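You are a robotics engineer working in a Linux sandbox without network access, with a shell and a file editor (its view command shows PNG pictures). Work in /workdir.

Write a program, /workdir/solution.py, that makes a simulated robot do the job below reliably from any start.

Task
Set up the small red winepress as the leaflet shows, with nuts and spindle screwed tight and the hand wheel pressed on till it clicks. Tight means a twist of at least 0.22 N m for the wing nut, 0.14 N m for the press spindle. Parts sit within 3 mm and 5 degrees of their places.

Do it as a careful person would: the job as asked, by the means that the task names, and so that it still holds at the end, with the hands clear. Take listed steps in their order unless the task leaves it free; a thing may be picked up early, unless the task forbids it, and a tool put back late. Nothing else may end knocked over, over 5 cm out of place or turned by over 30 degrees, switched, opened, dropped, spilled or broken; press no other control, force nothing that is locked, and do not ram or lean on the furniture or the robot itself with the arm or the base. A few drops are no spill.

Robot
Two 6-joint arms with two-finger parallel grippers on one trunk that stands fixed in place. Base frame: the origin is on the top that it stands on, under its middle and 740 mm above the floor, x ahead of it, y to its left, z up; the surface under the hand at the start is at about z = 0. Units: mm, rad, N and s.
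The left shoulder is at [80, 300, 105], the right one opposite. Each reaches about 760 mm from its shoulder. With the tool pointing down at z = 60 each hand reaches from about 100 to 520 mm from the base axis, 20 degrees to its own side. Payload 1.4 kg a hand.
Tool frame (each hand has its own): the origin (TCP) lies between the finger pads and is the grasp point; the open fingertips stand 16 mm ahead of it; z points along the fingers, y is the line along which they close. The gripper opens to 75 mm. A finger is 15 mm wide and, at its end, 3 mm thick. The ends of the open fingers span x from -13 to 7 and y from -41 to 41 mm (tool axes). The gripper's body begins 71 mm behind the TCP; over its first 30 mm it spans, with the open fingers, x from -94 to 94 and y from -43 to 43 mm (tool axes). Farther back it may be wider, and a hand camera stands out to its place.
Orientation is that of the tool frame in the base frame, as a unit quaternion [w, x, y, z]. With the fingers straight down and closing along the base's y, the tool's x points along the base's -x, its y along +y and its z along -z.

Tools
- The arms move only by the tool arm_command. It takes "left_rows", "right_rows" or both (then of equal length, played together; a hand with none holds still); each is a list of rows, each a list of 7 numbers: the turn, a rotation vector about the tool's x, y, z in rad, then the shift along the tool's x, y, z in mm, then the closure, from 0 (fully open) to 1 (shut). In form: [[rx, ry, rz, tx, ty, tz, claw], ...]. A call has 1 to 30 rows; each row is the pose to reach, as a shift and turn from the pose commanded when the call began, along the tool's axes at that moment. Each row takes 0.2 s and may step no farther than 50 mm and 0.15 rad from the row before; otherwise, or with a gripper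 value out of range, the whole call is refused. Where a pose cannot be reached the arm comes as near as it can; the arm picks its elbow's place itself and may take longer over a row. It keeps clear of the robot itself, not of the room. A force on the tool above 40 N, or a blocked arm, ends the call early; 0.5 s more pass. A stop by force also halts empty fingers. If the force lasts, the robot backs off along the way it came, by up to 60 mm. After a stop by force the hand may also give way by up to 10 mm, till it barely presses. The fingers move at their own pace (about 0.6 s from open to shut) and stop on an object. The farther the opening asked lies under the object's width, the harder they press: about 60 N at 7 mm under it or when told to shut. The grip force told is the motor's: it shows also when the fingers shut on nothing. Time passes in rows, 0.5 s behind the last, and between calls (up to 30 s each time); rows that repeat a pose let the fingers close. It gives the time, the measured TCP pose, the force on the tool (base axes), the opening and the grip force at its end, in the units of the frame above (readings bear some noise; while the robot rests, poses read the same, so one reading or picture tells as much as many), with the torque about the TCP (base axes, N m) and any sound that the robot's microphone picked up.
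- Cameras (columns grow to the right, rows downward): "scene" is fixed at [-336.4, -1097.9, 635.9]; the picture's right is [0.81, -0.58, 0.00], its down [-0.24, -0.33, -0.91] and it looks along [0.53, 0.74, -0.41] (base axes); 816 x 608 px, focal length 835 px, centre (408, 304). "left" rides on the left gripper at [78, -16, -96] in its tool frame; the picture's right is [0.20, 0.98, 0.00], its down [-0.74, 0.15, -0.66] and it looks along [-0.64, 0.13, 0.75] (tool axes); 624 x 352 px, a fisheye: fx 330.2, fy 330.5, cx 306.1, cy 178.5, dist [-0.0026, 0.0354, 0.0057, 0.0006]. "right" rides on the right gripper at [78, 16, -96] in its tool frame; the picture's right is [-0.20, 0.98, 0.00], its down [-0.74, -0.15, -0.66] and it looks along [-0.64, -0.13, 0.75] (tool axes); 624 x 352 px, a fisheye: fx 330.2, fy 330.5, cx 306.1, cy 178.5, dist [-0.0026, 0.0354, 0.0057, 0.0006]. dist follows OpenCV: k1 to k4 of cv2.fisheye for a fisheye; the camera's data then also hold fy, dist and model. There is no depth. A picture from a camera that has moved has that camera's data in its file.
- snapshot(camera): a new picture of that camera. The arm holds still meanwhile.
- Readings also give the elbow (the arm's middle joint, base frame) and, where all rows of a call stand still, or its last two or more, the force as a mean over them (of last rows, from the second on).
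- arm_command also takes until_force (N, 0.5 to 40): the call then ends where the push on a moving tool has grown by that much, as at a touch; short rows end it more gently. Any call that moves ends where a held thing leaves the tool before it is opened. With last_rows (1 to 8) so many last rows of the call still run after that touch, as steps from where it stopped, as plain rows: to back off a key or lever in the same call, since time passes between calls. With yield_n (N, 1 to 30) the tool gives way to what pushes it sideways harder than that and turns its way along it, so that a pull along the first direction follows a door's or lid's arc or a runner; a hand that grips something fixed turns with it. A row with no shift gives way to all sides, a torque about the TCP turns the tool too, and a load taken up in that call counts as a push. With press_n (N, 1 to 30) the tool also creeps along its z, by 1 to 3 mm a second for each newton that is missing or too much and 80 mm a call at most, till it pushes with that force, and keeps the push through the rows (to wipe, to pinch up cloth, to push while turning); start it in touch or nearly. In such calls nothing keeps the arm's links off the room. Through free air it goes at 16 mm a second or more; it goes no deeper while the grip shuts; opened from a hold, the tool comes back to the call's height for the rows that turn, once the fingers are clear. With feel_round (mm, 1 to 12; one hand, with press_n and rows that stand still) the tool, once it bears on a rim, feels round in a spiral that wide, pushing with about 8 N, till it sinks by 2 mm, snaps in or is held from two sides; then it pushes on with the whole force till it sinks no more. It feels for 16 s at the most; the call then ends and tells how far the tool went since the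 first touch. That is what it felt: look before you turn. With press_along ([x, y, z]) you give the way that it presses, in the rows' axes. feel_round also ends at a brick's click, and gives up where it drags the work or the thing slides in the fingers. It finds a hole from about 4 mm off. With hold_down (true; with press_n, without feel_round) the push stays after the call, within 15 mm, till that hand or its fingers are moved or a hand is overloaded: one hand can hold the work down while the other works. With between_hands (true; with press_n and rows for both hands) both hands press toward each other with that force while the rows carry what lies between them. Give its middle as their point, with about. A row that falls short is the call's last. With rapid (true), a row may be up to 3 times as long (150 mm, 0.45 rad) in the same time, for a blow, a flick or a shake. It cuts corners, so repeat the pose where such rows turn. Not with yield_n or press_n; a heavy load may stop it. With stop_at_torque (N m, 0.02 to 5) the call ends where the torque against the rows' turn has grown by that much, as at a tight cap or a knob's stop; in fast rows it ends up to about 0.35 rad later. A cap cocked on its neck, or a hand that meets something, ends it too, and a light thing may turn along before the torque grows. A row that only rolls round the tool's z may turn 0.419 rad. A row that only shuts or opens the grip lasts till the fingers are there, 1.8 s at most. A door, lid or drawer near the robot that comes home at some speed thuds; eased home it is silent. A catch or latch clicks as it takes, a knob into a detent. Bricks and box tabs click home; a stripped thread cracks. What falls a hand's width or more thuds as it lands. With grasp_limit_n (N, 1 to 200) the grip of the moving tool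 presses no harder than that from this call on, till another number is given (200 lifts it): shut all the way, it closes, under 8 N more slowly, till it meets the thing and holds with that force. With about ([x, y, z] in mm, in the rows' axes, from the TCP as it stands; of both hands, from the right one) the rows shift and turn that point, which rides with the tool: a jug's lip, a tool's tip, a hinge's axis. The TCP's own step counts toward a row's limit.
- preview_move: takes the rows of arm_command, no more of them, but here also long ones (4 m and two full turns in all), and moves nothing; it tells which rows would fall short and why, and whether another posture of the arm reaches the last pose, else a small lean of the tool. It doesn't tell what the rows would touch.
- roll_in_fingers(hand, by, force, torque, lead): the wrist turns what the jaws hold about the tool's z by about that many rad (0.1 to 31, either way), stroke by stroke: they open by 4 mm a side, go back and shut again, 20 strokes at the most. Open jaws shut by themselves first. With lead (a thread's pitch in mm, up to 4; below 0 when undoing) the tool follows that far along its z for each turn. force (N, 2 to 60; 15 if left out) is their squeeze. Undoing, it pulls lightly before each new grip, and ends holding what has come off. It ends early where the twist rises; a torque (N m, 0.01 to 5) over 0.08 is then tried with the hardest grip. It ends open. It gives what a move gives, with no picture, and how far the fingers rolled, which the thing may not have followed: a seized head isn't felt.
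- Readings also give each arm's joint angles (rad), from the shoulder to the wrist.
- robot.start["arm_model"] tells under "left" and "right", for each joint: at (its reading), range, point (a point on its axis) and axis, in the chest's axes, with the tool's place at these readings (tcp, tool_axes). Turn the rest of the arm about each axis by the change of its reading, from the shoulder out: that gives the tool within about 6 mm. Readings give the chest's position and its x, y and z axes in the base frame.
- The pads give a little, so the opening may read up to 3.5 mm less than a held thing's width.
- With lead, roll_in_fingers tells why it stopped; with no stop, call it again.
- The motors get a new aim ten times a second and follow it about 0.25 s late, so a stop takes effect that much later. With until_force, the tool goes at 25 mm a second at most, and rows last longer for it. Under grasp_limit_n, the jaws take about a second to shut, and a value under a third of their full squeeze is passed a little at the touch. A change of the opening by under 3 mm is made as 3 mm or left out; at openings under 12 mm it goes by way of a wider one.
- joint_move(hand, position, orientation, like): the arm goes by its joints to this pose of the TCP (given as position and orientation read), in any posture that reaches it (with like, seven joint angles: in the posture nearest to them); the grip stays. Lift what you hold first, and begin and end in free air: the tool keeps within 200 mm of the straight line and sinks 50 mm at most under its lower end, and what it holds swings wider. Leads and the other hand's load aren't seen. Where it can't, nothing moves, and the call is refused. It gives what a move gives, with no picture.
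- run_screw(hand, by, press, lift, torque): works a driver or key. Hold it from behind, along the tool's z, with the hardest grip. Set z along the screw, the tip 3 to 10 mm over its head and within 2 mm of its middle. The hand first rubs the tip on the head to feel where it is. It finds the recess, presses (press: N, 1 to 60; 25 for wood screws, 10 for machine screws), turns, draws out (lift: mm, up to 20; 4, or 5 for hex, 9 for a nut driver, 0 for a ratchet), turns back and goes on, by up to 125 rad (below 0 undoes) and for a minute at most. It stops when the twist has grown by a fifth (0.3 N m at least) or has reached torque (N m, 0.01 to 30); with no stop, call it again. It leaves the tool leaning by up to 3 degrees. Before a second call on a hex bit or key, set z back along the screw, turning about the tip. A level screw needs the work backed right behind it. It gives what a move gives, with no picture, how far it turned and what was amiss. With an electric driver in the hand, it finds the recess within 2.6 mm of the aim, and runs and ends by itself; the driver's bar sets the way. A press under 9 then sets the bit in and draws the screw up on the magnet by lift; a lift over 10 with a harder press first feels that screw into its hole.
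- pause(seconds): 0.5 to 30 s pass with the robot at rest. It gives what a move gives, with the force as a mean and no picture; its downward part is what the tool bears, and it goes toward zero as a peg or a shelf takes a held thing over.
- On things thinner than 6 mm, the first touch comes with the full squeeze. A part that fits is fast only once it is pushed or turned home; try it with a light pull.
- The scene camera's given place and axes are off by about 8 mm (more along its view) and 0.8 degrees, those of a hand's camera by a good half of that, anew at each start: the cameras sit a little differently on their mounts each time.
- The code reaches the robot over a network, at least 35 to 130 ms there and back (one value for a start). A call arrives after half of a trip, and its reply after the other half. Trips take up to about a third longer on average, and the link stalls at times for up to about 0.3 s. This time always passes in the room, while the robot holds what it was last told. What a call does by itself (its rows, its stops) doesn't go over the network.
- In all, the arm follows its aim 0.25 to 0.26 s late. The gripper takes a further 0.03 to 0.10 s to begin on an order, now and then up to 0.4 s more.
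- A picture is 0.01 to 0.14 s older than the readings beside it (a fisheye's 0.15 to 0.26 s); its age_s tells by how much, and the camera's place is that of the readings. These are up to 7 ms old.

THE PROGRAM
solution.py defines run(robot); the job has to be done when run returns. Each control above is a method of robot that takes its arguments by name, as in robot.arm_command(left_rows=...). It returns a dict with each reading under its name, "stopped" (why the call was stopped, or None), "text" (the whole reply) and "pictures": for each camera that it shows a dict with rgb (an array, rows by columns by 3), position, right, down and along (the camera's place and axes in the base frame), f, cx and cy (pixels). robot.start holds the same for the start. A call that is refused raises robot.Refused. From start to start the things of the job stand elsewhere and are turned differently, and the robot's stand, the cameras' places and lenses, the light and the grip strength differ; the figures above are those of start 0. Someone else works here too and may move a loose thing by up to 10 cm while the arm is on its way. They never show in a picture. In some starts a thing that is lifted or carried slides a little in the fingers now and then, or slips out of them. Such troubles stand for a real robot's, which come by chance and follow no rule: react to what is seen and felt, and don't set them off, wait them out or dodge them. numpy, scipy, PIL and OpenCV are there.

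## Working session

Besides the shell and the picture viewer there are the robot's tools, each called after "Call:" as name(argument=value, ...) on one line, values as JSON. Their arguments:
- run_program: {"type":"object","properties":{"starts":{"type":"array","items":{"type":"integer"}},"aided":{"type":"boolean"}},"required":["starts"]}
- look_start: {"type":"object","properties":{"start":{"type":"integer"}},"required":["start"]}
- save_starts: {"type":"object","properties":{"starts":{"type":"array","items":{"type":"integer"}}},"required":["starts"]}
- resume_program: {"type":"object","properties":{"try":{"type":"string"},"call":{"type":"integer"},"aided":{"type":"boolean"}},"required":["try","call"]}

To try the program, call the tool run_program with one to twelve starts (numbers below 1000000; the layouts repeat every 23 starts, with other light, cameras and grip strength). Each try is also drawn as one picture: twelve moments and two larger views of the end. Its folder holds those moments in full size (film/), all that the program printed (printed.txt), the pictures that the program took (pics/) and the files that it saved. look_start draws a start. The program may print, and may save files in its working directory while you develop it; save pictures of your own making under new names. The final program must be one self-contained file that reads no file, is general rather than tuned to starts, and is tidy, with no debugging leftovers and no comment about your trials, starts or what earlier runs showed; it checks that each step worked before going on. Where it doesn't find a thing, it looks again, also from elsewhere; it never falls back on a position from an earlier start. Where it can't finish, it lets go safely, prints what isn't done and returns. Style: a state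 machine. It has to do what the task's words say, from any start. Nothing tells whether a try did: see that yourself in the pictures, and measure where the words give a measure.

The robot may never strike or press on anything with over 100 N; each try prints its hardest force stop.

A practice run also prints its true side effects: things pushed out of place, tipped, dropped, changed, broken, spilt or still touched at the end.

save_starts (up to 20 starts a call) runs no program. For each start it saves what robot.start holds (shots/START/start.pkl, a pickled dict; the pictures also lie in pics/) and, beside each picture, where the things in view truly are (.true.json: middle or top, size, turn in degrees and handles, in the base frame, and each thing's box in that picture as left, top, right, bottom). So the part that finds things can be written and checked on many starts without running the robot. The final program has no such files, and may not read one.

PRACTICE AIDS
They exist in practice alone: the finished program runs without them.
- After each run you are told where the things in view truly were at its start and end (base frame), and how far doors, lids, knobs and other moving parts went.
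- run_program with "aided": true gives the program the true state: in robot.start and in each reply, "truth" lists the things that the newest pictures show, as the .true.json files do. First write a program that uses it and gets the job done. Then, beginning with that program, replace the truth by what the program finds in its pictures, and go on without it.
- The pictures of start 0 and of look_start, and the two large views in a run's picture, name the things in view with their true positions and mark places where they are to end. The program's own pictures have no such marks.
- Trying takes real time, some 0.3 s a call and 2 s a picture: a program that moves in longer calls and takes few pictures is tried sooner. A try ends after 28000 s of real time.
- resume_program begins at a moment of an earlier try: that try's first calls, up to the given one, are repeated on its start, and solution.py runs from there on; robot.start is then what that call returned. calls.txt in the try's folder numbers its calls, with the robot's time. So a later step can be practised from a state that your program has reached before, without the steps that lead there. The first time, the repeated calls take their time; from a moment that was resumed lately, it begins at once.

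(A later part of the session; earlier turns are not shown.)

```bash
cd /workdir; cat src/90_job.py src/70_scene.py
```

```text
# ---------------------------------------------------------------------------
# The job, as a state machine
# ---------------------------------------------------------------------------

PATIENCE = 12
MOST_STROKES = 70
FASTENED = ("nut", "spindle", "wheel")


class State(enum.Enum):
    SURVEY = "survey"
    CHOOSE = "choose"
    SEARCH = "search"
    SWEEP = "sweep"
    VERIFY = "verify"
    NOT_FOUND = "not_found"
    DRAG = "drag"
    FETCH = "fetch"
    SET_DOWN = "set_down"
    INSERT = "insert"
    CHECK = "check"
    GRIP_THREAD = "grip_thread"
    RUN_DOWN = "run_down"
    TIGHTEN = "tighten"
    CLICK = "click"
    ADVANCE = "advance"
    REVIEW = "review"
    RECOVER = "recover"
    FINISH = "finish"
    DONE = "done"


class Job:
    """Each state is a method that does its work, checks it and returns the next state."""

    def __init__(self, robot):
        self.scene = Scene(robot)
        self.hands = [Hand(self.scene, arm) for arm in self.scene.arms]
        self.planner = Planner(self.scene, self.hands)
        self.todo = {kind: list(part.seats) for kind, part in PARTS.items()}
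        self.kind = self.seat = self.thing = self.plan = self.berth = self.screwing = self.lost = None
        self.hand, self.leads, self.swept, self.setbacks = self.hands[0], [], False, 0

    def run(self):
        state = State.SURVEY
        while state is not State.DONE:
            state = self.step(state)
        left = [kind for kind, seats in self.todo.items() if seats]
        print("Not done: " + ", ".join(left) + "." if left else "The winepress is set up.")

    def step(self, state):
        self.scene.searching = state in (State.SEARCH, State.SWEEP, State.VERIFY)
        try:
            return getattr(self, state.value)()
        except Trouble as trouble:
            print(f"{state.name}: {trouble}")
            return self.setback(State.RECOVER)

    def use(self, hand):
        """Makes a hand the working one, with the other out of its way."""
        self.hand = next(other for other in self.hands if other is not hand)
        self.hand.park()
        self.hand = hand

    def forget_tries(self):
        for hand in self.hands:
            hand.tried, hand.arm.clicked = [], False

    def setback(self, state):
        """Goes on to a state, unless the present step has had too many setbacks."""
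        self.setbacks += 1
        return state if self.setbacks <= PATIENCE else State.FINISH if self.setbacks <= PATIENCE + 4 else State.DONE

    def miss(self):
        """The thing isn't where it was taken to be; a stave may have been moved with its rack."""
        thing = self.thing
        self.hand.withdraw()
        thing.missed_at.append(thing.middle)
        if thing.parent is self.scene.one("rack") and len(thing.missed_at) == 1:
            thing = thing.parent
            thing.missed_at.append(thing.middle)
        thing.found = False
        return self.setback(State.SEARCH)

    def survey(self):
        self.scene.take_stock()
        return State.CHOOSE if self.scene.press.known else self.setback(State.SURVEY)

    def choose(self):
        self.kind = next((kind for kind, seats in self.todo.items() if seats), None)
        if self.kind is None:
            return State.REVIEW
        loose = [thing for thing in self.scene.all(self.kind) if not thing.seated]
        found = [thing for thing in loose if thing.known]
        self.thing = (found or loose)[0]
        if not found:
            return self.setback(State.SEARCH)
        seats = self.todo[self.kind]
        misplaced = [thing for thing in found if thing.parent is self.scene.one(PARTS[self.kind].base)]
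        if not misplaced:
            seats.insert(0, seats.pop(self.planner.hardest(self.thing, seats)))
        self.seat, self.plan = seats[0], self.planner.plan(misplaced or found, seats[0])
        return State.FETCH if self.plan else self.setback(State.DRAG)

    def leads_round(self, place, distance, reach):
        self.use(min(self.hands, key=lambda hand: norm(place - hand.arm.base)))
        return self.scene.leads(self.lost, self.hand.look_round(place, distance), [place[:2] + [[-reach], [reach]]])

    def search(self):
        """Looks round the place where the thing was last."""
        self.lost, self.swept = self.thing.parent if self.thing.found else self.thing, False
        places = self.lost.missed_at
        self.leads = self.leads_round(places[-1] * [1, 1, 0], 290, 200)[:2] if places else []
        return State.VERIFY

    def sweep(self):
        """Looks over the whole table."""
        self.use(self.hands[0])
        pictures = [picture for hand in self.hands for picture in hand.look_everywhere()]
        self.leads, self.swept = self.scene.leads(self.lost, pictures, TILES)[:4], True
        return State.VERIFY

    def verify(self):
        """Takes a close look at the likeliest place."""
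        thing = self.lost
        if not self.leads:
            return State.NOT_FOUND if self.swept or thing.parent and len(thing.missed_at) < 3 else State.SWEEP
        place = self.leads.pop(0).middle
        found = self.leads_round(place, 200, 50)
        if not found or found[0].quality < (0.65 if thing.parent else 0.5 - 0.015 * self.setbacks):
            thing.ruled_out.append(place)
            return State.VERIFY
        self.scene.accept(thing, found[0])
        thing.seated = False
        return State.CHOOSE

    def not_found(self):
        """A thing that was on or in another is taken to be still there; any other is looked for again later."""
        thing = self.lost
        thing.found = thing.parent is not None
        self.setbacks += 0 if thing.found else 2
        return State.CHECK if thing.seated else State.CHOOSE

    def drag(self):
        drag = self.planner.drag(self.thing)
        if drag is None:
            print(f"The {self.kind} seems to be out of reach.")
        else:
            self.use(drag[0])
            self.hand.drag(self.thing, *drag[1:])
        return self.miss()

    def fetch(self):
        plan = self.plan
        self.thing, self.berth = plan.thing, None
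        self.use(plan.hand)
        if not (self.hand.approach(plan.thing, plan.twin, plan.hold) and self.hand.take(plan.thing, plan.twin, plan.hold)):
            return self.miss()
        return State.INSERT if plan.spot is None else State.SET_DOWN

    def set_down(self):
        """Lays the load on the table. What doesn't stand there may roll, and is looked for anew."""
        spot = self.planner.spot_for_load(self.hand) if self.plan.spot is None else self.plan.spot
        self.plan.spot = self.berth = None
        self.hand.set_down(spot)
        self.hand.withdraw()
        standing = spot[2, 2] > 0.9 and self.hand.inspect(self.thing, MOVED_ON_TABLE)
        return self.setback(State.CHOOSE) if standing else self.miss()

    def insert(self):
        self.berth = self.planner.berth_for_load(self.hand, self.seat)
        if self.berth is None:
            return State.SET_DOWN
        self.hand.insert(self.berth)
        self.hand.let_go(self.berth.base)
        self.thing.seated = True
        for stave in self.scene.all("stave") if self.kind == "hoop" else ():
            stave.loosen(PARTS["stave"].play, stave.pose)
        return State.CHECK

    def sits_well(self):
        part = PARTS[self.kind]
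        aside, above, lean = self.berth.offset(self.thing)
        highest = part.deep + 1 if self.kind in FASTENED else 3
        return aside < part.near + 0.25 * self.setbacks and above < highest and lean < 5 * DEG

    def seated_pose(self):
        return self.berth.on_axis(self.thing) if self.kind in FASTENED else self.berth.pose(key(0))

    def check(self):
        """Looks whether the part that was let go sits as it should."""
        thing, part = self.thing, PARTS[self.kind]
        self.hand.withdraw()
        if not self.hand.inspect(thing, 2 * LET_GO, self.seated_pose(), self.sits_well):
            return self.miss()
        if not self.sits_well():
            thing.seated = False
            aside, above, lean = self.berth.offset(thing)
            raise Trouble(f"the {self.kind} is {aside:.1f} mm beside its seat, {above:.1f} mm above it "
                          f"and leans by {lean / DEG:.0f} degrees")
        if part.stride:
            thing.put(self.seated_pose(), part.play, self.berth.base, self.seated_pose())
        self.screwing = None
        return State.GRIP_THREAD if self.kind in THREADS else State.CLICK if self.kind in FASTENED else State.ADVANCE

    def grip_thread(self):
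        if self.screwing is None:
            self.forget_tries()
            self.screwing = Screwing(self.thing, *self.planner.window(self.thing))
            self.use(self.screwing.hand)
        if self.screwing.strokes > MOST_STROKES:
            self.screwing.let_go()
            return State.FINISH
        self.screwing.take_hold()
        return State.TIGHTEN if self.screwing.snug else State.RUN_DOWN

    def run_down(self):
        self.screwing.run_down()
        if self.screwing.snug:
            return State.TIGHTEN
        self.hand.arm.relax()
        return State.GRIP_THREAD

    def tighten(self):
        if not self.screwing.tighten():
            self.hand.arm.relax()
            return State.GRIP_THREAD
        self.screwing.let_go()
        self.hand.inspect(self.thing, 3 * ON_THREAD)
        return State.ADVANCE

    def click(self):
        hand, thumb = self.planner.thumb(self.thing)
        self.use(hand)
        hand.press(self.thing, thumb)
        hand.inspect(self.thing, 2 * LET_GO, self.berth.pose(key(0)))
        if not any(arm.clicked for arm in self.scene.arms) or self.berth.offset(self.thing)[1] > 2.2 + self.setbacks:
            raise Trouble("the wheel hasn't clicked home")
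        return State.ADVANCE

    def advance(self):
        self.todo[self.kind].pop(0)
        self.thing.missed_at, self.thing.ruled_out = [], []
        self.setbacks, self.thing = 0, None
        self.forget_tries()
        return State.CHOOSE

    def review(self):
        """The beaker is the one part that nothing holds in place, so it gets a last look."""
        self.kind, self.thing = "beaker", self.scene.one("beaker")
        self.berth = Berth(self.scene.press, PARTS["beaker"].seats[0], np.eye(4))
        self.use(min(self.hands, key=lambda hand: norm(self.thing.middle - hand.arm.base)))
        seen = self.hand.inspect(self.thing, 2 * LET_GO, self.berth.pose(key(0)), self.sits_well)
        if not seen or self.berth.offset(self.thing)[0] > 2.8:
            self.todo["beaker"] = [self.berth.seat]
            return State.CHECK
        return State.FINISH

    def recover(self):
        """Gets the working hand clear after a trouble, and goes back to the step that has to be redone."""
        if not self.scene.press.known:
            return State.SURVEY
        hand, arm, thing = self.hand, self.hand.arm, self.thing
        if arm.held:
            part = PARTS[self.kind]
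            aside, above, _ = self.berth.offset(thing) if self.berth else (np.inf, np.inf, 0)
            if hand.has_load() and aside < 5 and above < part.caught:
                thing.seated = True
            elif not hand.has_load():
                thing.seated = aside < 15 and above < part.entry[0, 2] + 10
            if thing.seated or not hand.has_load():
                hand.let_go(self.berth.base if thing.seated else None)
                if not thing.seated:
                    return self.miss()
        elif arm.claw == 1:
            arm.grip(arm.opening + 15)
        if self.berth:
            self.berth.base.loosen(5 * PLAY)
        hand.withdraw()
        arm.fix_aim()
        if arm.held:
            return State.INSERT if self.setbacks % 2 and hand.hold.fits(arm.opening) else State.SET_DOWN
        return State.CHECK if thing and thing.seated else State.CHOOSE

    def finish(self):
        """Lays down what is still held and takes the hands clear."""
        for self.hand in self.hands if self.scene.bench else ():
            arm = self.hand.arm
            arm.fix_aim()
            if arm.held and self.hand.has_load():
                self.hand.set_down(self.planner.spot_for_load(self.hand))
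            elif arm.claw == 1:
                arm.held = None
                arm.grip(arm.opening + 15)
            self.hand.park()
        return State.DONE


def run(robot):
    Job(robot).run()
# ---------------------------------------------------------------------------
# The scene: both arms and all things, kept up to date from pictures
# ---------------------------------------------------------------------------

# Postures of the left arm (mirrored for the right) whose pictures cover its side of the table.
SURVEY = np.array([
    [1.3, -0.15, 1.5, 1.4, 0.7, -1.9], [1.1, 0.2, 1.35, 1.3, 0.95, -1.85], [1.05, -0.35, 1.85, 1.4, 0.95, -1.85],
    [0.05, -0.1, 1.55, 1.25, 0.8, -1.8], [-0.35, 0.1, 1.25, 1.3, 0.45, -1.8], [-0.2, -0.4, 1.55, 1.45, 0, 0],
    [-0.35, -0.2, 1.55, 1.45, -0.8, 1.85], [0.25, -0.1, 1.65, 1.3, -0.85, 1.8], [-0.3, -0.55, 1.85, 1.45, -0.9, 1.8]])
SURVEY_OPENINGS = (75, 15, 45, 15, 15, 75, 15, 30, 15)
PARK = np.array([0.6, -0.5, 1.6, 1.35, 0, 0])
FINDING_ORDER = ("press", "ring", "hoop", "yoke", "rack", "block", "plunger", "wheel", "beaker", "parcel", "spindle", "nut")
ON_TABLE = np.array([1, 1, 0.02, 2e-4, 2e-4, 0.02])
TUMBLED = np.array([2, 2, 2, 0.04, 0.04, 0.04])
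CONVINCING, DOUBTFUL = 0.62, 0.45
COARSE_TO_FINE = ((12, 5), (8, 2.5), (4, 1.3), (3, 0.8))


def mirrored(q, side):
    return q * [side, 1, 1, 1, side, side]


class Sighting:
    """A shape that is fixed to a frame, as one picture shows it."""

    def __init__(self, picture, frame, shape, screens, reach, offset=np.eye(4)):
        self.picture, self.frame, self.offset = picture, frame, offset
        self.edges = Edges(picture, shape, self.pose, screens, reach)

    @property
    def pose(self):
        return inv(self.picture.eye.pose) @ self.frame.pose @ self.offset

    def term(self, blur):
        T, G = self.frame.relative(self.picture.eye)
        return (adjoint(inv(self.offset)) @ G, *self.edges.pull(T @ self.offset, blur))


class Scene:
    def __init__(self, robot):
        self.belief = Belief()
        self.arms = [Arm(robot, self.belief, hand) for hand in ("left", "right")]
        counts = dict.fromkeys(SHAPES, 1) | {"stave": 8, "nut": 2}
        self.things = [Thing(self.belief, kind) for kind, count in counts.items() for _ in range(count)]
        self.press, self.bench, self.searching = self.one("press"), None, False
        for stave, place in zip(self.all("stave"), RACK_PLACES):
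            stave.put(place, [0.4, 0.4, 0.1, 0.002, 0.002, 0.01], self.one("rack"))

    def all(self, kind):
        return [thing for thing in self.things if thing.kind == kind]

    def one(self, kind):
        return self.all(kind)[0]

    def fit(self, sightings, schedule):
        """Updates the belief from the sightings that `sightings(reach)` makes, coarse to fine."""
        def rounds():
            for reach, blur in schedule:
                seen = [sighting for sighting in sightings(reach) if sighting.edges.count > 3]
                for _ in range(3):
                    yield [sighting.term(blur) for sighting in seen]
        self.belief.update(rounds())

    def sightings(self, pictures, things, reach):
        known = [thing for thing in self.things if thing.known]
        poses = np.array([thing.pose for thing in known])
        for picture in pictures:
            seen = inv(picture.eye.pose) @ poses
            middles = np.array([apply(T, thing.shape.middle) for T, thing in zip(seen, known)])
            cones = cone(middles, [thing.shape.radius for thing in known])
            for k, thing in enumerate(known):
                if thing in things and angle_between(middles[k], UP) < 1.0 + cones[k]:
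                    near = np.flatnonzero(angle_between(middles, middles[k]) < cones + cones[k])
                    screens = [apply(seen[j], known[j].shape.triangles) for j in near if j != k]
                    yield Sighting(picture, thing, thing.shape, [picture.gripper] + screens, reach)

    def finger_sightings(self, pictures, reach):
        for picture, side in itertools.product(pictures, (1, -1)):
            others = np.r_[GRIPPER_BODY.triangles, THICK_FINGERS[-side].triangles - [0, side * picture.opening / 2, 0]]
            screens = [apply(inv(picture.eye.local.value), others)]
            yield Sighting(picture, picture.eye.parent, FINGERS[side], screens, reach, shift(y=side * picture.opening / 2))

    def survey(self):
        """Takes pictures from above with both hands. Each keeps the arm's slack at its moment."""
        for arm in self.arms:
            arm.fix_aim()
            part = np.linspace(0, 1, 9)[1:]
            lean = turn(2, arm.q[0]) @ turn(1, -0.55 * part) @ turn(2, -arm.q[0])
            lift = shift(z=(270 - arm.pose[2, 3]) * part) @ about(arm.pose[:3, 3], lean) @ arm.pose
            arm.follow(np.r_[arm.tool.joints_for(lift), [mirrored(PARK, arm.side)]])
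        pictures = []
        for arm in self.arms:
            for q, opening in zip(mirrored(SURVEY, arm.side), SURVEY_OPENINGS):
                arm.claw = 1 - opening / FULL_OPENING
                arm.follow(np.linspace(arm.q, q, 30))
                tool = Tool(arm.tool.parent, arm.side, arm.tool.errors, self.belief.add(np.zeros(6), SLACK), arm.q)
                pictures.append(arm.snapshot(Frame(self.belief, tool, arm.eye.local)))
            arm.follow(np.linspace(arm.q, mirrored(PARK, arm.side), 30))
        return pictures

    def find_mount(self, arm, pictures):
        """Tries the camera all round its given place, and keeps the place from which the fingers fit best."""
        seen = list(self.finger_sightings([picture for picture in pictures if picture.wood is arm.wood], 30))
        moves = shift(*lattice(span(8, 1), span(8, 1), span(12, 2)).T)
        scores = sum(sighting.edges.agreement(inv(moves) @ sighting.pose, 2).sum(1) for sighting in seen)
        arm.eye.local.value = arm.eye.local.value @ moves[scores.argmax()]

    def calibrate(self, pictures):
        """Finds the arms' errors from the fingers, from shared features and from the table's plane."""
        for arm in self.arms:
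            self.find_mount(arm, pictures)
        self.fit(lambda reach: self.finger_sightings(pictures, reach), COARSE_TO_FINE[1:])
        for picture in pictures:
            picture.place_gripper()
        features = {picture: picture.features() for picture in pictures}
        overlaps = [Overlap(a, b, features) for a, b in itertools.combinations(pictures, 2)]
        overlaps = [overlap for overlap in overlaps if overlap.rays.shape[1] >= 8]
        self.belief.update([overlap.term(blur) for overlap in overlaps] for blur in (30, 20, 12, 8, 5, 3, 2, 1, 1))
        table = table_plane(pictures)
        for arm in self.arms:
            arm.tool.parent.local.value = inv(table) @ arm.tool.parent.pose
        ahead = level_grid((120, -150), (500, 150), 10).reshape(-1, 3)
        for arm in self.arms:
            own = [(picture, apply(inv(picture.eye.pose), ahead)) for picture in pictures if picture.wood is arm.wood]
            seen = [picture.tints_at(points[picture.shows(points, [picture.gripper])]) for picture, points in own]
            arm.wood[:] = np.median(np.concatenate(seen), 0)
        return overlaps

    def take_stock(self):
        """Surveys the table, calibrates both arms and finds the things."""
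        lasting = len(self.belief.unknowns)
        pictures = self.survey()
        overlaps = self.calibrate(pictures)
        top = TopView(pictures, AREA)
        self.bench = Bench(top)
        sheet = find_leaflet(np.concatenate([overlap.points() for overlap in overlaps]))
        if sheet is not None:
            self.one("leaflet").put(sheet, ON_TABLE * [2, 2, 1, 1, 1, 0.5])
        for kind in FINDING_ORDER:
            for thing in self.all(kind):
                self.locate(thing, top)
        self.fit(lambda reach: self.sightings(pictures, self.parts(), reach), COARSE_TO_FINE[2:])
        self.belief.drop_after(lasting)

    def parts(self):
        return [thing for thing in self.things if thing.known and thing.kind != "leaflet"]

    def support(self, picture, thing):
        """How well the picture bears out a thing's outline, against what is usual; 0 if it hardly shows it."""
        for sighting in self.sightings([picture], [thing], 3):
            if sighting.edges.count > 12:
                return sighting.edges.agreement(sighting.pose, 0.9).mean() / USUAL_SUPPORT[thing.kind]
        return 0.0

    def examine(self, arm, thing, doubt, frame=None, instead=None, others=()):
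        """Fits the scene to a new picture and tells how well it bears the thing out.

        The fit is tried with the thing as it was, shifted by `doubt`, at `instead` and at each of the `others`;
        if none of these convinces, also with the arm farther off. A thing that no fit finds is left as it was.
        """
        picture, eye = arm.snapshot(), arm.eye.pose[:3, 3]
        near = [other for other in self.parts() if other is thing or norm(other.middle - eye) < 200 + other.shape.radius]
        before = self.belief.save()

        def attempt(scale, handicap, pose=None, wide=False):
            self.belief.restore(before)
            if pose is not None:
                thing.local.value = thing.local.value @ inv(thing.pose) @ pose
            thing.loosen(scale * doubt, frame)
            self.belief.loosen(arm.tool.slack, 3 * SLACK * wide)
            thing.root.loosen(3 * ON_TABLE * (wide and thing.root is not thing))
            self.fit(lambda reach: self.sightings([picture], near, reach), ((26, 10),) * wide + COARSE_TO_FINE)
            support = self.support(picture, thing)
            return support - handicap, support, self.belief.save()

        outcomes = [attempt(0.1, 0), attempt(1, 0.1)] + ([] if instead is None else [attempt(0.3, -0.03, instead)])
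        outcomes += [attempt(0.5, 0.07, pose) for pose in others]
        if max(outcome[1] for outcome in outcomes) < CONVINCING + 0.15:
            outcomes += [attempt(0.1, 0.1, instead, True), attempt(2.5, 0.15, None, True)]
        _, support, state = max(outcomes, key=lambda outcome: outcome[0])
        self.belief.restore(state if support > DOUBTFUL else before)
        if support <= DOUBTFUL:
            near = [other for other in near if other is not thing]
            self.fit(lambda reach: self.sightings([picture], near, reach), COARSE_TO_FINE)
        return support

    def search_picture(self, arm):
        """A picture with the robot and the outlines of the known things blotted out. It keeps its camera's place."""
        picture, before = arm.snapshot(), self.belief.save()
        self.fit(lambda reach: self.sightings([picture], self.parts(), reach), COARSE_TO_FINE)
        into, known = inv(arm.eye.pose), [thing for thing in self.things if thing.known]
        outlines = [sighting.edges for sighting in self.sightings([picture], known, 1) if sighting.edges.count]
        balls = np.concatenate([other.balls()[:-3 if other is arm else None] for other in self.arms])
        picture.blot(outlines, apply(into, balls[:, :3]), balls[:, 3])
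        picture.screens = [(apply(into, thing.middle), thing.shape.radius, apply(into @ thing.pose, thing.shape.triangles))
                           for thing in known]
        picture.eye = types.SimpleNamespace(pose=arm.eye.pose, local=arm.eye.local)
        self.belief.restore(before)
        return picture

    def guesses(self, thing, top, rests, each, count, free=False):
        """The `count` best fits of a thing to a top view, out of `each` for every way to rest."""
        staves = [stave.local.value for stave in self.all("stave") if stave.parent is thing and stave.found]
        shape, leaflet = make_rack(staves) if thing.kind == "rack" else thing.shape, self.one("leaflet")
        sheet = apply(inv(leaflet.pose), top.grid)
        usable = (self.bench.inset(top.grid) > (-70 if thing.missed_at else -30)) & (stand_distance(top.grid) > 3)
        usable &= ~(leaflet.found & (sheet[..., 0] > 0) & (np.abs(sheet[..., 1]) < 230))

        @functools.cache
        def allowed(height):
            return usable & (self.distance(top.grid + height * UP, 10) > (0 if free else 3))

        def plausible(pose, overlap):
            skin = apply(pose, shape.skin)
            gaps = np.sort(np.minimum(self.distance(skin, 20), skin[:, 2]))
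            return gaps[15 if free else 0] > -overlap and gaps[0] < 2 * overlap

        found = [pair for rest, period in rests for pair in top.candidates(
            thing.kind, shape, rest, period, allowed(round(apply(rest, shape.middle)[2], -1) + 5 if free else 4), each)]
        poses = [pose for score, pose in sorted(found, key=lambda pair: -pair[0]) if score > 0 and plausible(pose, 8)]
        guesses = [Guess(thing.kind, shape, pose, top.pictures, free) for pose in poses[:count]]
        return [guess for guess in guesses if plausible(guess.pose, 5)]

    def accept(self, thing, guess):
        thing.put(guess.or_reversed().pose, TUMBLED if guess.free else 2 * ON_TABLE)
        self.bench.take_in(apply(thing.pose, guess.shape.skin))

    def locate(self, thing, top):
        """Looks for a thing that stands as usual, wherever the table is free."""
        thing.found, count = False, 3 if thing.shape.radius > 50 else 12
        guesses = self.guesses(thing, top, RESTS[thing.kind][:1], count, count)
        best = max(guesses, key=lambda guess: guess.merit, default=None)
        if best and best.merit > 0.15:
            self.accept(thing, best)

    def leads(self, thing, pictures, areas):
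        """Guesses at how a lost thing lies in some areas, each at another place, the likeliest first."""
        def promise(guess):
            misses = sum(norm(guess.middle - place) < 15 for place in thing.missed_at + thing.ruled_out)
            return guess.quality - 0.14 * guess.free - 0.12 * misses

        guesses, leads = [], []
        for top in (TopView(pictures, area) for area in areas):
            guesses += self.guesses(thing, top, RESTS[thing.kind], 6, 10)
            guesses += self.guesses(thing, top, tumbles(thing.kind), 4, 30, True)
        for guess in sorted(guesses, key=promise, reverse=True):
            if guess.quality > 0.25 and all(norm(guess.middle - lead.middle) > 30 for lead in leads):
                leads.append(guess)
        return leads

    def distance(self, points, enough, but=()):
        """The distance of points from the things, exact up to `enough`."""
        nearest = np.full(points.shape[:-1], float(enough))
        solids = [(thing.shape, thing.pose) for thing in self.things if thing.known and thing not in but]
        for shape, pose in solids:
            offsets = points - apply(pose, shape.middle)
            near = np.einsum("...i,...i", offsets, offsets) < (shape.radius + enough) ** 2
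            if near.any():
                nearest[near] = np.minimum(nearest[near], shape.distance(apply(inv(pose), points[near])))
        return nearest
```

```bash
cd /workdir; cat src/50_search.py src/78_parts.py
```

```text
# ---------------------------------------------------------------------------
# Finding the table and the things on it
# ---------------------------------------------------------------------------

AREA = np.array([[20.0, -760.0], [780.0, 860.0]])
CELL = 2.0
TILES = [corner + [[0, 0], [390, 420]] for corner in AREA[0] + lattice((0, 370), (0, 400, 800, 1200))]


def resting(kind, tilt, azimuth=0):
    """The pose on the table, with its middle over the origin, of a thing that is tipped by so many degrees."""
    shape = SHAPES[kind]
    pose = turn(0, tilt * DEG) @ turn(2, azimuth * DEG) @ shift(*-shape.middle)
    return shift(z=-apply(pose, shape.ends.reshape(-1, 3))[:, 2].min()) @ pose


# The ways in which a thing can rest on the table, the usual one first: its tilt, the azimuth of that tilt
# and the turn after which it looks the same.
RESTS = {kind: [(resting(kind, tilt, azimuth), period * DEG) for tilt, azimuth, period in rests] for kind, rests in {
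    "press": [(0, 0, 360)],
    "ring": [(0, 0, 45)],
    "hoop": [(0, 0, 45)],
    "yoke": [(0, 0, 180), (90, 0, 360)],
    "rack": [(0, 0, 360)],
    "block": [(0, 0, 90)],
    "beaker": [(0, 0, 0), (88, 0, 360), (180, 0, 0)],
    "parcel": [(0, 0, 0)],
    "plunger": [(0, 0, 0), (112, 0, 360)],
    "wheel": [(0, 0, 0)],
    "nut": [(90, 0, 360), (0, 0, 180), (122, 0, 360), (90, 20, 360), (90, -20, 360)],
    "stave": [(0, 0, 180), (90, 90, 180), (90, 0, 180)],
}.items()}
RESTS["spindle"] = [(shift(z=-2.2) @ resting("spindle", 83), 2 * np.pi)]

# The ways to lay a thing down, the best first. A nut that is laid with its wings level rolls over.
STEADY_RESTS = RESTS | {"nut": RESTS["nut"][1:], "beaker": RESTS["beaker"][:2], "yoke": RESTS["yoke"][:1]}

# The ranges of tilt and azimuth over which a part looks different.
TUMBLES = {"beaker": (180, 0), "ring": (90, 45), "parcel": (90, 0), "stave": (90, 180), "hoop": (90, 45),
           "plunger": (180, 0), "yoke": (90, 180), "nut": (180, 180), "spindle": (180, 0), "wheel": (90, 0)}


def tumbles(kind):
    """The rough poses of a fallen part that leans on something or lies on top of it."""
    most, sector = TUMBLES.get(kind, (-1, 0))
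    for tilt, lift in itertools.product(range(0, most + 1, 18), (2, 22)):
        for azimuth in np.linspace(0, sector, max(1, round(sector * np.sin(tilt * DEG) / 20)), endpoint=False):
            yield shift(z=lift) @ resting(kind, tilt, azimuth), 2 * np.pi


# How well the pictures usually bear out a thing's outline.
USUAL_SUPPORT = dict.fromkeys(SHAPES, 0.72) | {"parcel": 0.35, "spindle": 0.56, "beaker": 0.63, "nut": 0.66}

# Redness, yellowness and brightness against the table's wood, and how much they vary.
RED, BLACK, OAK = (0.8, -0.3, -0.5), (-0.29, -0.5, -0.72), (0.12, 0.2, -0.35)
TINTS = {
    "press": ((0.25, -0.05, -0.5), (0.3, 0.2, 0.4)), "hoop": (RED, (0.35, 0.25, 0.4)), "yoke": (RED, (0.35, 0.25, 0.4)),
    "ring": (BLACK, (0.15, 0.2, 0.3)), "wheel": (BLACK, (0.15, 0.2, 0.3)),
    "rack": (OAK, (0.12, 0.2, 0.3)), "plunger": (OAK, (0.12, 0.2, 0.3)), "stave": ((0.11, 0.23, -0.05), (0.06, 0.1, 0.25)),
    "block": ((-0.03, 0, 0), (0.1, 0.15, 0.2)), "parcel": ((-0.06, -0.03, 0.02), (0.08, 0.12, 0.12)),
    "beaker": ((-0.14, -0.24, -0.2), (0.12, 0.15, 0.2)), "nut": ((-0.03, 0.4, -0.1), (0.12, 0.18, 0.3)),
    "spindle": ((-0.22, -0.42, -0.25), (0.1, 0.16, 0.3)),
}


def tint_misfit(kind, tint, channels=3):
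    usual, spread = TINTS[kind]
    return (((tint - usual) / spread)[..., :channels] ** 2).sum(-1)


def level_grid(low, high, step):
    x, y = (np.arange(a, b, step) for a, b in zip(low, high))
    return np.stack(np.broadcast_arrays(x[:, None], y[None], 0.0), -1)


def table_plane(pictures):
    """The frame of the nearly level plane on which the pictures' textures agree best."""
    tile, heights = 10, span(40, 2)
    grid = level_grid((60, -700), (710, 800), 5)
    total, squares = np.zeros((2, len(heights)) + grid.shape[:2], np.float32)
    for picture in pictures:
        grey = np.float32(picture.rgb).sum(2)
        fine = cv2.GaussianBlur(grey, (0, 0), 1.0) - cv2.GaussianBlur(grey, (0, 0), 2.5)
        fine *= picture.open_pixels() / np.sqrt(cv2.GaussianBlur(fine ** 2, (0, 0), 5) + 9)
        into = inv(picture.eye.pose)
        under, level, over = (picture.project(apply(into, grid + z * UP)) for z in (-40, 0, 40))
        for k, u in enumerate(heights / 40):
            texture = sample(fine, level + u * (over - under) / 2 + u * u * ((over + under) / 2 - level))
            total[k] += texture
            squares[k] += texture ** 2
    rows, columns = np.array(grid.shape[:2]) // tile
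    match = (total ** 2 - squares).reshape(len(heights), rows, tile, columns, tile).mean((2, 4))
    match = np.arcsinh(match.reshape(len(heights), -1))
    middles = grid.reshape(rows, tile, columns, tile, 3).mean((1, 3)).reshape(-1, 3) - [350, 0, -1]
    plane = np.zeros(3)
    for steps in ((0.005, 0.003, 2), (0.001, 0.0006, 0.4)):
        planes = plane + lattice(span(12, 1), span(12, 1), span(12, 1)) * steps
        index = (planes @ middles.T - heights[0]) / 2
        scores = sum(np.interp(at, np.arange(len(heights)), m) for at, m in zip(index.T, match.T))
        plane = planes[scores.argmax()]
    return motion([350, 0, plane[2], plane[1], -plane[0], 0]) @ shift(x=-350)


def find_leaflet(points):
    """The pose of the leaning sheet on which the most features lie."""
    points = points[(points[:, 2] > 15) & (points[:, 0] < AREA[1, 0] - 40)]
    best, pose = 40, None
    for yaw in span(15, 0.5) * DEG:
        sheet = apply(inv(turn(2, yaw) @ LEAFLET_LEAN), points)
        for level in sheet[:40 * (len(sheet) // 40):len(sheet) // 40 or 1, 2]:
            across = np.sort(sheet[np.abs(sheet[:, 2] - level) < 2.5, 1])
            ends = np.searchsorted(across, across + 410)
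            first = (ends - np.arange(len(ends))).argmax()
            if ends[first] - first > best:
                best, middle = ends[first] - first, np.percentile(across[first:ends[first]], [0.5, 99.5]).mean()
                pose = turn(2, yaw) @ shift(level / LEAFLET_LEAN[0, 2], middle)
    return pose


class Bench:
    """The bare wood. Past its rim other things may stand, the taller the farther out."""

    def __init__(self, top):
        wood = np.uint8((np.abs(top.paint[..., :2]) < [0.22, 0.24]).all(-1))
        gains, cells = cv2.morphologyEx(wood, cv2.MORPH_OPEN, np.ones((9, 9))).ravel() - 0.3, top.grid.reshape(-1, 3)
        self.inward, self.rim = np.array([[1.0, 0]]), AREA[0, :1]
        for side in (90, -90, 180):
            normals = turn(2, (side + span(6, 0.5)) * DEG)[:, :2, 0]
            levels = (np.int32((cells[:, :2] @ normal + 1000) / CELL) for normal in normals)
            cut_off = np.cumsum([np.bincount(level, gains * (self.inset(cells) > 0), 1000) for level in levels], 1)
            k, level = np.unravel_index(cut_off.argmin(), cut_off.shape)
            self.inward, self.rim = np.r_[self.inward, [normals[k]]], np.r_[self.rim, (level + 1) * CELL - 1000]
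        self.gaps = CELL * cv2.distanceTransform(cv2.medianBlur(wood, 7), cv2.DIST_L2, 3)

    def bare(self, points):
        """How far points are from anything that isn't the colour of wood."""
        cells = ((points[..., :2] - AREA[0]) / CELL).astype(int).clip(0, np.array(self.gaps.shape) - 1)
        return self.gaps[cells[..., 0], cells[..., 1]]

    def take_in(self, points):
        """Moves the rim out past points at which a part was found."""
        self.rim = np.minimum(self.rim, (points[:, :2] @ self.inward.T).min(0))

    def inset(self, points):
        return (points[..., :2] @ self.inward.T - self.rim).min(-1)

    def height(self, points):
        return np.clip(-0.6 * (self.inset(points) + 15), 0, 130)


class TopView:
    """The pictures laid onto level planes, on which level edges keep their true shape."""

    MARGIN = 90

    def __init__(self, pictures, area):
        self.pictures, self.low = pictures, area[0]
        self.grid = level_grid(*area, CELL)
        self.masks = [picture.open_pixels() * picture.unblotted for picture in pictures]
        self.slices, self.paint = {}, self.tints(10)

    def layers(self, z):
        """Per picture: the window of cells that it shows, their colours and their weights."""
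        for picture, mask in zip(self.pictures, self.masks):
            eye = picture.eye.pose
            into = inv(eye)
            coarse = self.grid[::8, ::8] + z * UP
            quality = ((eye[2, 3] - z) / norm(coarse - eye[:3, 3])).clip(0, 1)
            cells = np.argwhere((sample(mask, picture.project(apply(into, coarse))) > 0) & (quality > 0.5))
            if not len(cells):
                continue
            window = tuple(slice(max(0, 8 * a - 8), 8 * b + 9) for a, b in zip(cells.min(0), cells.max(0)))
            points = self.grid[window] + z * UP
            uv = picture.project(apply(into, points))
            steep = ((eye[2, 3] - z) / norm(points - eye[:3, 3]) - 0.5).clip(0, 1)
            blur = max(0.3, 0.35 * CELL * picture.focal[0] / max(eye[2, 3] - z, 60))
            colours = sample(cv2.GaussianBlur(picture.rgb, (0, 0), blur), uv)
            yield picture, window, colours, np.float32(2 * steep * sample(mask, uv))

    def edges(self, z):
        if z not in self.slices:
            total = np.zeros((8,) + self.grid.shape[:2], np.float32)
            weights = np.full(self.grid.shape[:2], 0.1, np.float32)
            for _, window, colours, weight in self.layers(z):
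                gx, gy, noise = colour_gradients(colours)
                for k, edge in enumerate(edge_maps(gy, gx, noise)):
                    total[k][window] += weight * edge
                weights[window] += weight
            spread = [cv2.GaussianBlur(cv2.dilate(edge / weights, np.ones((2, 2))), (0, 0), 0.7) for edge in total]
            self.slices[z] = [np.pad(np.int8(100 * (edge - cv2.blur(edge, (15, 15)))), self.MARGIN)
                              for edge in spread]
        return self.slices[z]

    def tints(self, z):
        """Each cell's tint against the wood; far from any tint where no picture shows the cell."""
        total = np.zeros(self.grid.shape[:2] + (4,), np.float32) + [0.01, 0.01, 0.01, 1e-3]
        for picture, window, colours, weight in self.layers(z):
            total[window] += np.dstack([picture.against_wood(tints(colours)) * weight[..., None], weight])
        return np.float32(total[..., :3] / total[..., 3:])

    def candidates(self, kind, shape, rest, period, allowed, count):
        """The poses at which the shape's outline from above and its colour fit best, each after its score."""
        far = turn(0, np.pi) @ shift(z=-3000) @ rest
        points, tangents, _ = outline(shape, far, 2 / 3000)
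        chosen = np.linspace(0, len(points) - 1, min(len(points), 70)).astype(int)
        points, tangents = apply(rest, points[chosen]), tangents[chosen] @ rest[:3, :3].T
        levels = np.array([6, 11, 16, 22, 26, 33, 39, 48, 60, 66, 80, 96, 167, 192])
        levels = levels[np.abs(points[:, 2:] - levels).argmin(1)]
        rows, columns = self.grid.shape[:2]
        skin = apply(rest, shape.skin[::8])
        paint = np.exp(-tint_misfit(kind, self.paint, 2) / 2) * 20 * len(points) / len(skin)
        paint = np.pad(np.int16(paint), self.MARGIN)
        best, best_yaw = np.zeros((rows, columns), np.int16), np.zeros((rows, columns), np.float32)
        for yaw in np.linspace(0, period, int(period * norm(points[:, :2]).mean() / 2.5) + 2)[:-1]:
            score = np.zeros((rows, columns), np.int16)
            cells = np.rint(apply(turn(2, yaw), points)[:, :2] / CELL).astype(int) + self.MARGIN
            for (i, j), k, z in zip(cells, normal_index(apply(turn(2, yaw), tangents)), levels):
                score += self.edges(z)[k][i:i + rows, j:j + columns]
            for i, j in np.rint(apply(turn(2, yaw), skin)[:, :2] / CELL).astype(int) + self.MARGIN:
                score += paint[i:i + rows, j:j + columns]
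            best_yaw[score > best] = yaw
            np.maximum(best, score, out=best)
        best *= allowed
        for _ in range(count):
            i, j = np.unravel_index(best.argmax(), best.shape)
            yield best[i, j] / len(points), shift(*self.grid[i, j] - [1, 1, 0]) @ turn(2, best_yaw[i, j]) @ rest
            best[max(0, i - 6):i + 7, max(0, j - 6):j + 7] = 0


class Guess:
    """A shape at a pose, fitted to the pictures that show it best and judged by all that show it.

    The fit slides it over the table, or moves it every way if it is `free`.
    """

    def __init__(self, kind, shape, pose, pictures, free=False):
        self.kind, self.shape, self.pose, self.free = kind, shape, pose, free
        self.into = {picture: inv(picture.eye.pose) for picture in pictures}
        best = pictures = [edges.picture for edges in self.outlines(pictures, 1)]
        for reach, blur in ((6, 2.5), (4, 1.2), (3, 0.8)):
            found = [edges for edges in self.outlines(best, reach) if edges.share > 0.4]
            found = sorted(found, key=lambda edges: -edges.count)[:5]
            best = [edges.picture for edges in found]
            for _ in range(3 if found else 0):
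                self.slide(found, blur)
        found, self.support, self.tint = self.outlines(pictures, 3), 0.0, np.zeros(3)
        if best and found:
            blur = 0.7 + shape.radius / 220
            agreement = np.concatenate([edges.agreement(self.seen_in(edges.picture), blur) for edges in found])
            self.support = agreement.sum() / (len(agreement) + 10)
            self.tint = np.median([self.tint_in(picture) for picture in best], 0)

    @property
    def middle(self):
        return apply(self.pose, self.shape.middle)

    @property
    def merit(self):
        return self.support - 0.02 * tint_misfit(self.kind, self.tint)

    @property
    def quality(self):
        return self.merit / USUAL_SUPPORT[self.kind]

    def seen_in(self, picture):
        return self.into[picture] @ self.pose

    def outlines(self, pictures, reach):
        found = (Edges(picture, self.shape, T, picture.screens_for(apply(T, self.shape.middle), self.shape.radius), reach)
                 for picture, T in zip(pictures, map(self.seen_in, pictures)))
        return [edges for edges in found if edges.count > 8]

    def slide(self, found, blur):
        frame, axes = shift(*self.middle), np.eye(6) if self.free else np.eye(6)[:, [0, 1, 5]]
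        ways = adjoint(inv(self.pose) @ frame) @ axes
        H, g = map(sum, zip(*(edges.pull(self.seen_in(edges.picture), blur) for edges in found)))
        step = np.linalg.solve(ways.T @ H @ ways + np.diag(np.repeat([0.05, 30], 3) @ axes), ways.T @ g)
        self.pose = frame @ motion(axes @ step) @ inv(frame) @ self.pose

    def or_reversed(self):
        """The best of this guess and of those with its ends, or its top and bottom, changed over."""
        poses = [about(self.middle, turn(2, np.pi)) @ self.pose]
        if self.free and self.kind in ("stave", "beaker"):
            poses.append(self.pose @ about(self.shape.middle, turn(0, np.pi)))
        others = [Guess(self.kind, self.shape, pose, list(self.into), self.free) for pose in poses]
        return max(self, *others, key=lambda guess: guess.merit)

    def tint_in(self, picture):
        T, ring = self.seen_in(picture), polygon(self.shape.radius + 8, 0, 40, self.middle[:2])
        own, around = (picture.tints_at(points[picture.shows(points, [apply(T, self.shape.triangles), picture.gripper])])
                       for points in (apply(T, self.shape.skin), apply(self.into[picture], ring)))
        if not len(own) or not len(around):
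            return np.zeros(3)
        return np.r_[picture.against_wood(np.median(own, 0))[:2], np.median(own[:, 2]) - np.median(around[:, 2])]
# ---------------------------------------------------------------------------
# How each part is held, where it goes and how it gets there
# ---------------------------------------------------------------------------

def spins(count):
    return turn(2, np.arange(count) * 2 * np.pi / count)


def key(z, xy=(0, 0), twist=0, down=0):
    """A pose relative to a seat (mm, degrees), with the force that the hand presses down with there (N)."""
    return np.array([*xy, z, 0, 0, twist * DEG, down], float)


def feel(rim, depth, twist=0, down=1.5):
    """Comes down on a rim without a push, and then presses on into it, turning to and fro."""
    return [key(rim - 1), key(rim - 2, twist=twist, down=down), key(rim - depth, twist=-twist, down=down)]


class Pinch(typing.NamedTuple):
    """The fingers close on a point of a part along `azimuth`, turned by `tilt` about the part's x axis.

    The point lies `depth` ahead of the TCP. For a pinch that only just holds, the fingertips `sink` on to the table.
    The part's `width` there may be off by `leeway`; the fingers come to it `margin` wider. A pinch that is second
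    best has a `cost`.
    """
    point: tuple
    azimuth: float
    width: float
    depth: float
    tilt: float = 0
    sink: float = 0
    leeway: float = 3
    margin: float = 15
    cost: float = 0


class Hold:
    """A pinch, with the tool pitched about the line along which the fingers close."""

    def __init__(self, pinch, pitch, fit_to_seat=False):
        self.pinch = (shift(*pinch.point) @ turn(0, pinch.tilt * DEG) @ turn(2, (pinch.azimuth - 90) * DEG)
                      @ turn(1, np.pi - pitch))
        self.pose, self.pitch, self.fit_to_seat = self.pinch @ shift(z=-pinch.depth), pitch, fit_to_seat
        self.width, self.sink, self.leeway = pinch.width, pinch.sink, pinch.leeway
        self.opening = min(FULL_OPENING, pinch.width + pinch.margin - pinch.sink)
        self.cost = norm(np.array(pinch.point[:2])) / 70 + pinch.cost

    def fits(self, opening):
        return self.width - 3 - self.leeway < opening < self.width + self.leeway


class Part:
    """One step of the leaflet.

    `seats` lie in the frame of `base`. The part looks the same after each of the `twins` and fits its
    seat after each of the `turns`. `entry` leads through free air to just above the seat or its rim.
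    `catch` finds the way past that rim, to below the height `caught`, with aims `stride` apart. `home`
    leads on to below the height `deep`, where the part is let go. The tool pitches by up to `pitch`
    degrees at the seat; the `spare` pinches serve only to move the part on the table, where it may be let go
    `askew` to topple by itself. Once in, the part
    can shift by about `play` mm and lean by about `lean` rad; it has to be seen within `near` mm of its seat.
    """

    def __init__(self, base, seats, twins, pinches, weight, entry, home, catch=(), caught=2.2, deep=2.2, stride=0.0,
                 turns=None, spare=(), askew=(), pitch=70, force=200, lift=16, play=0.4, lean=0.003, near=4.0):
        self.base, self.seats, self.weight, self.force, self.lift = base, seats, weight, force, lift
        self.play, self.near = np.array([play, play, 0.4, lean, lean, 0.03]), near
        self.caught, self.deep, self.stride = caught, deep, stride
        self.twins, self.turns, self.layings = twins, twins if turns is None else turns, np.array([*twins, *askew])
        self.entry, self.catch, self.home = (np.reshape(keys, (-1, 7)) for keys in (entry, catch, home))
        self.course = np.r_[self.entry, self.catch[-1:], self.home[-1:]]
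        self.course[:, 2] = self.course[:, 2].clip(0)
        self.holds = [Hold(pinch, angle * DEG, pinch in pinches and abs(angle) <= pitch)
                      for pinch in (*pinches, *spare) for angle in span(175, 5)]


class Thread:
    """How a screwed part is turned: the pinches to take it by, and the twist at which it is surely tight.

    Each pinch holds for so many small `steps` under load.
    """

    def __init__(self, lead, twins, pinches, steps, opening, force, snug, tight):
        self.lead, self.twins, self.pinches, self.opening, self.force = lead, twins, pinches, opening, force
        self.steps, self.snug, self.tight = steps, snug, tight


class Berth:
    """A seat, with the turn in which a part goes into it."""

    def __init__(self, base, seat, turned):
        self.base, self.seat, self.turned = base, seat, turned

    frame = property(lambda self: self.base.pose @ self.seat)

    def pose(self, keys):
        return self.frame @ motion(keys[..., :6]) @ self.turned

    def place(self, thing):
        """A thing's pose as a key."""
        return np.r_[six_vector(inv(self.frame) @ thing.pose @ inv(self.turned)), 0]

    def offset(self, thing):
        """How far a thing is beside its seat and above it (mm), and how far it leans (rad)."""
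        T = inv(self.frame) @ thing.pose
        return norm(T[:2, 3]), T[2, 3], angle_between(T[:3, 2], UP)

    def on_axis(self, thing):
        """The pose of a thing that stands straight over its seat, at the height and turn that it has."""
        T = inv(self.frame) @ thing.pose
        return self.frame @ shift(z=T[2, 3]) @ turn(2, heading(T[:, 0]))


ROUND = spins(24)
STUD_RIM = STUD_TOP - SHOULDER_Z
PLUNGER_SEAT = PLATE_TOP + PARCEL_HEIGHT + 1
SPINDLE_SEAT = PLUNGER_SEAT + PLUNGER_HEIGHT - SHOULDER_Z
SPINDLE_RIM = YOKE_HEIGHT - SPINDLE_SEAT
PARTS = {
    "beaker": Part("press", [shift(*BEAKER_SPOT, SPOT_TOP)], ROUND, [Pinch((0, 0, 28), 0, 53, 10)], weight=0.9, force=20,
                   entry=[key(12, (-11, -11)), key(2, (-11, -11)), key(2)], home=[key(0)], near=1.9),
    "ring": Part("press", [shift(z=TRAY_FLOOR)], spins(8), [Pinch((47.3, 0, 15), azimuth, 18.6, 10) for azimuth in (0, 180)],
                 weight=3.7, entry=[key(16), key(7)], home=[*feel(4, 3, 2), key(-1, down=1.5)], stride=0.8),
    "parcel": Part("press", [shift(z=PLATE_TOP)], ROUND, [Pinch((0, 0, 23), 0, 58, 10)], weight=0.7, force=4,
                   entry=[key(26), key(4)], home=[key(0)], near=1.9),
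    "stave": Part("ring", spins(8) @ shift(x=SLOT_RADIUS), spins(2),
                  [Pinch((0, 0, 78), 0, 12, 8), Pinch((0, 0, 78), 90, 26, 11), Pinch((0, 0, 78), 90, 26, 14.5, cost=2)],
                  spare=[Pinch((0, 0, z), azimuth, width, depth, cost=1) for z in (45, 15)
                         for azimuth, width, depth in ((0, 12, 8), (90, 26, 13.5))],
                  weight=0.17, lift=28, entry=[key(33), key(25.5)], catch=feel(RING_HEIGHT, 6, down=2), caught=17, stride=1.6,
                  home=[key(3, down=1.5)], deep=15, lean=0.015),
    "hoop": Part("ring", [shift(z=STAVE_LENGTH - HOOP_SKIRT)], spins(8),
                 [Pinch((50.4, 0, 14.5), azimuth, 15, 11) for azimuth in (0, 180)], weight=2.2, entry=[key(24), key(16.5)],
                 catch=feel(HOOP_SKIRT, 4, 2, 1), caught=11.5, stride=0.8, home=[key(6)], deep=9.5, play=1.2, near=2.7),
    "plunger": Part("press", [shift(z=PLUNGER_SEAT)], ROUND, [Pinch((0, 0, 57), 0, 27.8, 10)], weight=1.0,
                    entry=[key(63), key(30), key(5)], home=[key(0.5)], deep=3, near=1.9),
    "yoke": Part("press", [shift(z=SHOULDER_Z) @ turn(2, np.pi / 2)], spins(2),
                 [Pinch((x, 0, 9), 90, 27.8, 11, cost=6 * (abs(x) > 50)) for x in (0, -35, 35, -70, 70)], weight=3.9,
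                 spare=[Pinch((x, -9, 7), 90, 14, 12, tilt=90, cost=abs(x) / 20) for x in (0, -35, 35, -70, 70)],
                 askew=[inv(resting("yoke", 0)) @ resting("yoke", -35)],
                 entry=[key(34), key(29.5)], catch=feel(STUD_RIM, 6, 1), caught=22.5, stride=0.8, home=[key(0, down=2)], deep=10),
    "nut": Part("press", shift(y=np.array([-POST_Y, POST_Y]), z=SHOULDER_Z + YOKE_HEIGHT), spins(2),
                [Pinch((0, 0, 15), 0, 37.6, 12, margin=24), Pinch((0, 0, 15), 0, 37.6, 17.5, sink=4, cost=4)],
                spare=[Pinch((0, 0, 10.9), azimuth, 18, 12, tilt=90, leeway=7, margin=20) for azimuth in (90, -90)],
                weight=0.2, turns=ROUND, pitch=115, entry=[key(21), key(15)], catch=feel(STUD_RIM - YOKE_HEIGHT, 4, 4),
                caught=10.4, stride=0.8, home=[key(7, twist=-15, down=1.5)], deep=10.4),
    "spindle": Part("yoke", [shift(z=SPINDLE_SEAT)], spins(6), [Pinch((0, 0, 56.5), 0, 29, 10)], turns=ROUND, pitch=115,
                    spare=[Pinch((0, 0, 8), 0, 13.5, 13), Pinch((0, 0, 28), 0, 13.5, 12)], weight=1.3,
                    entry=[key(SPINDLE_RIM + 9), key(SPINDLE_RIM + 3.5)], catch=feel(SPINDLE_RIM, 5, 4),
                    caught=SPINDLE_RIM - 1.4, stride=0.8, home=[key(SPINDLE_RIM - 6, twist=-15, down=1.5)],
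                    deep=SPINDLE_RIM - 0.3),
    "wheel": Part("spindle", [shift(z=HEX_TOP)], ROUND, [Pinch((0, 0, 8), 0, 58, 12)], weight=0.7, entry=[key(22), key(16.5)],
                  catch=feel(PEG_TOP - HEX_TOP - 1, 5, 4), caught=11, stride=0.8, home=[key(2, down=3)], deep=11),
}
THREADS = {
    "nut": Thread(1.25, spins(2), [Pinch((0, 0, 16), 0, 37.6, 11), Pinch((-13, 0, 17), 90, 3.4, 12)], steps=(3, 20),
                  opening=56, force=200, snug=0.22, tight=0.36),
    "spindle": Thread(2.5, spins(72), [Pinch((0, 0, 56.5), 90, 28, 10)], steps=(20,),
                      opening=46, force=38, snug=0.18, tight=0.32),
}
```

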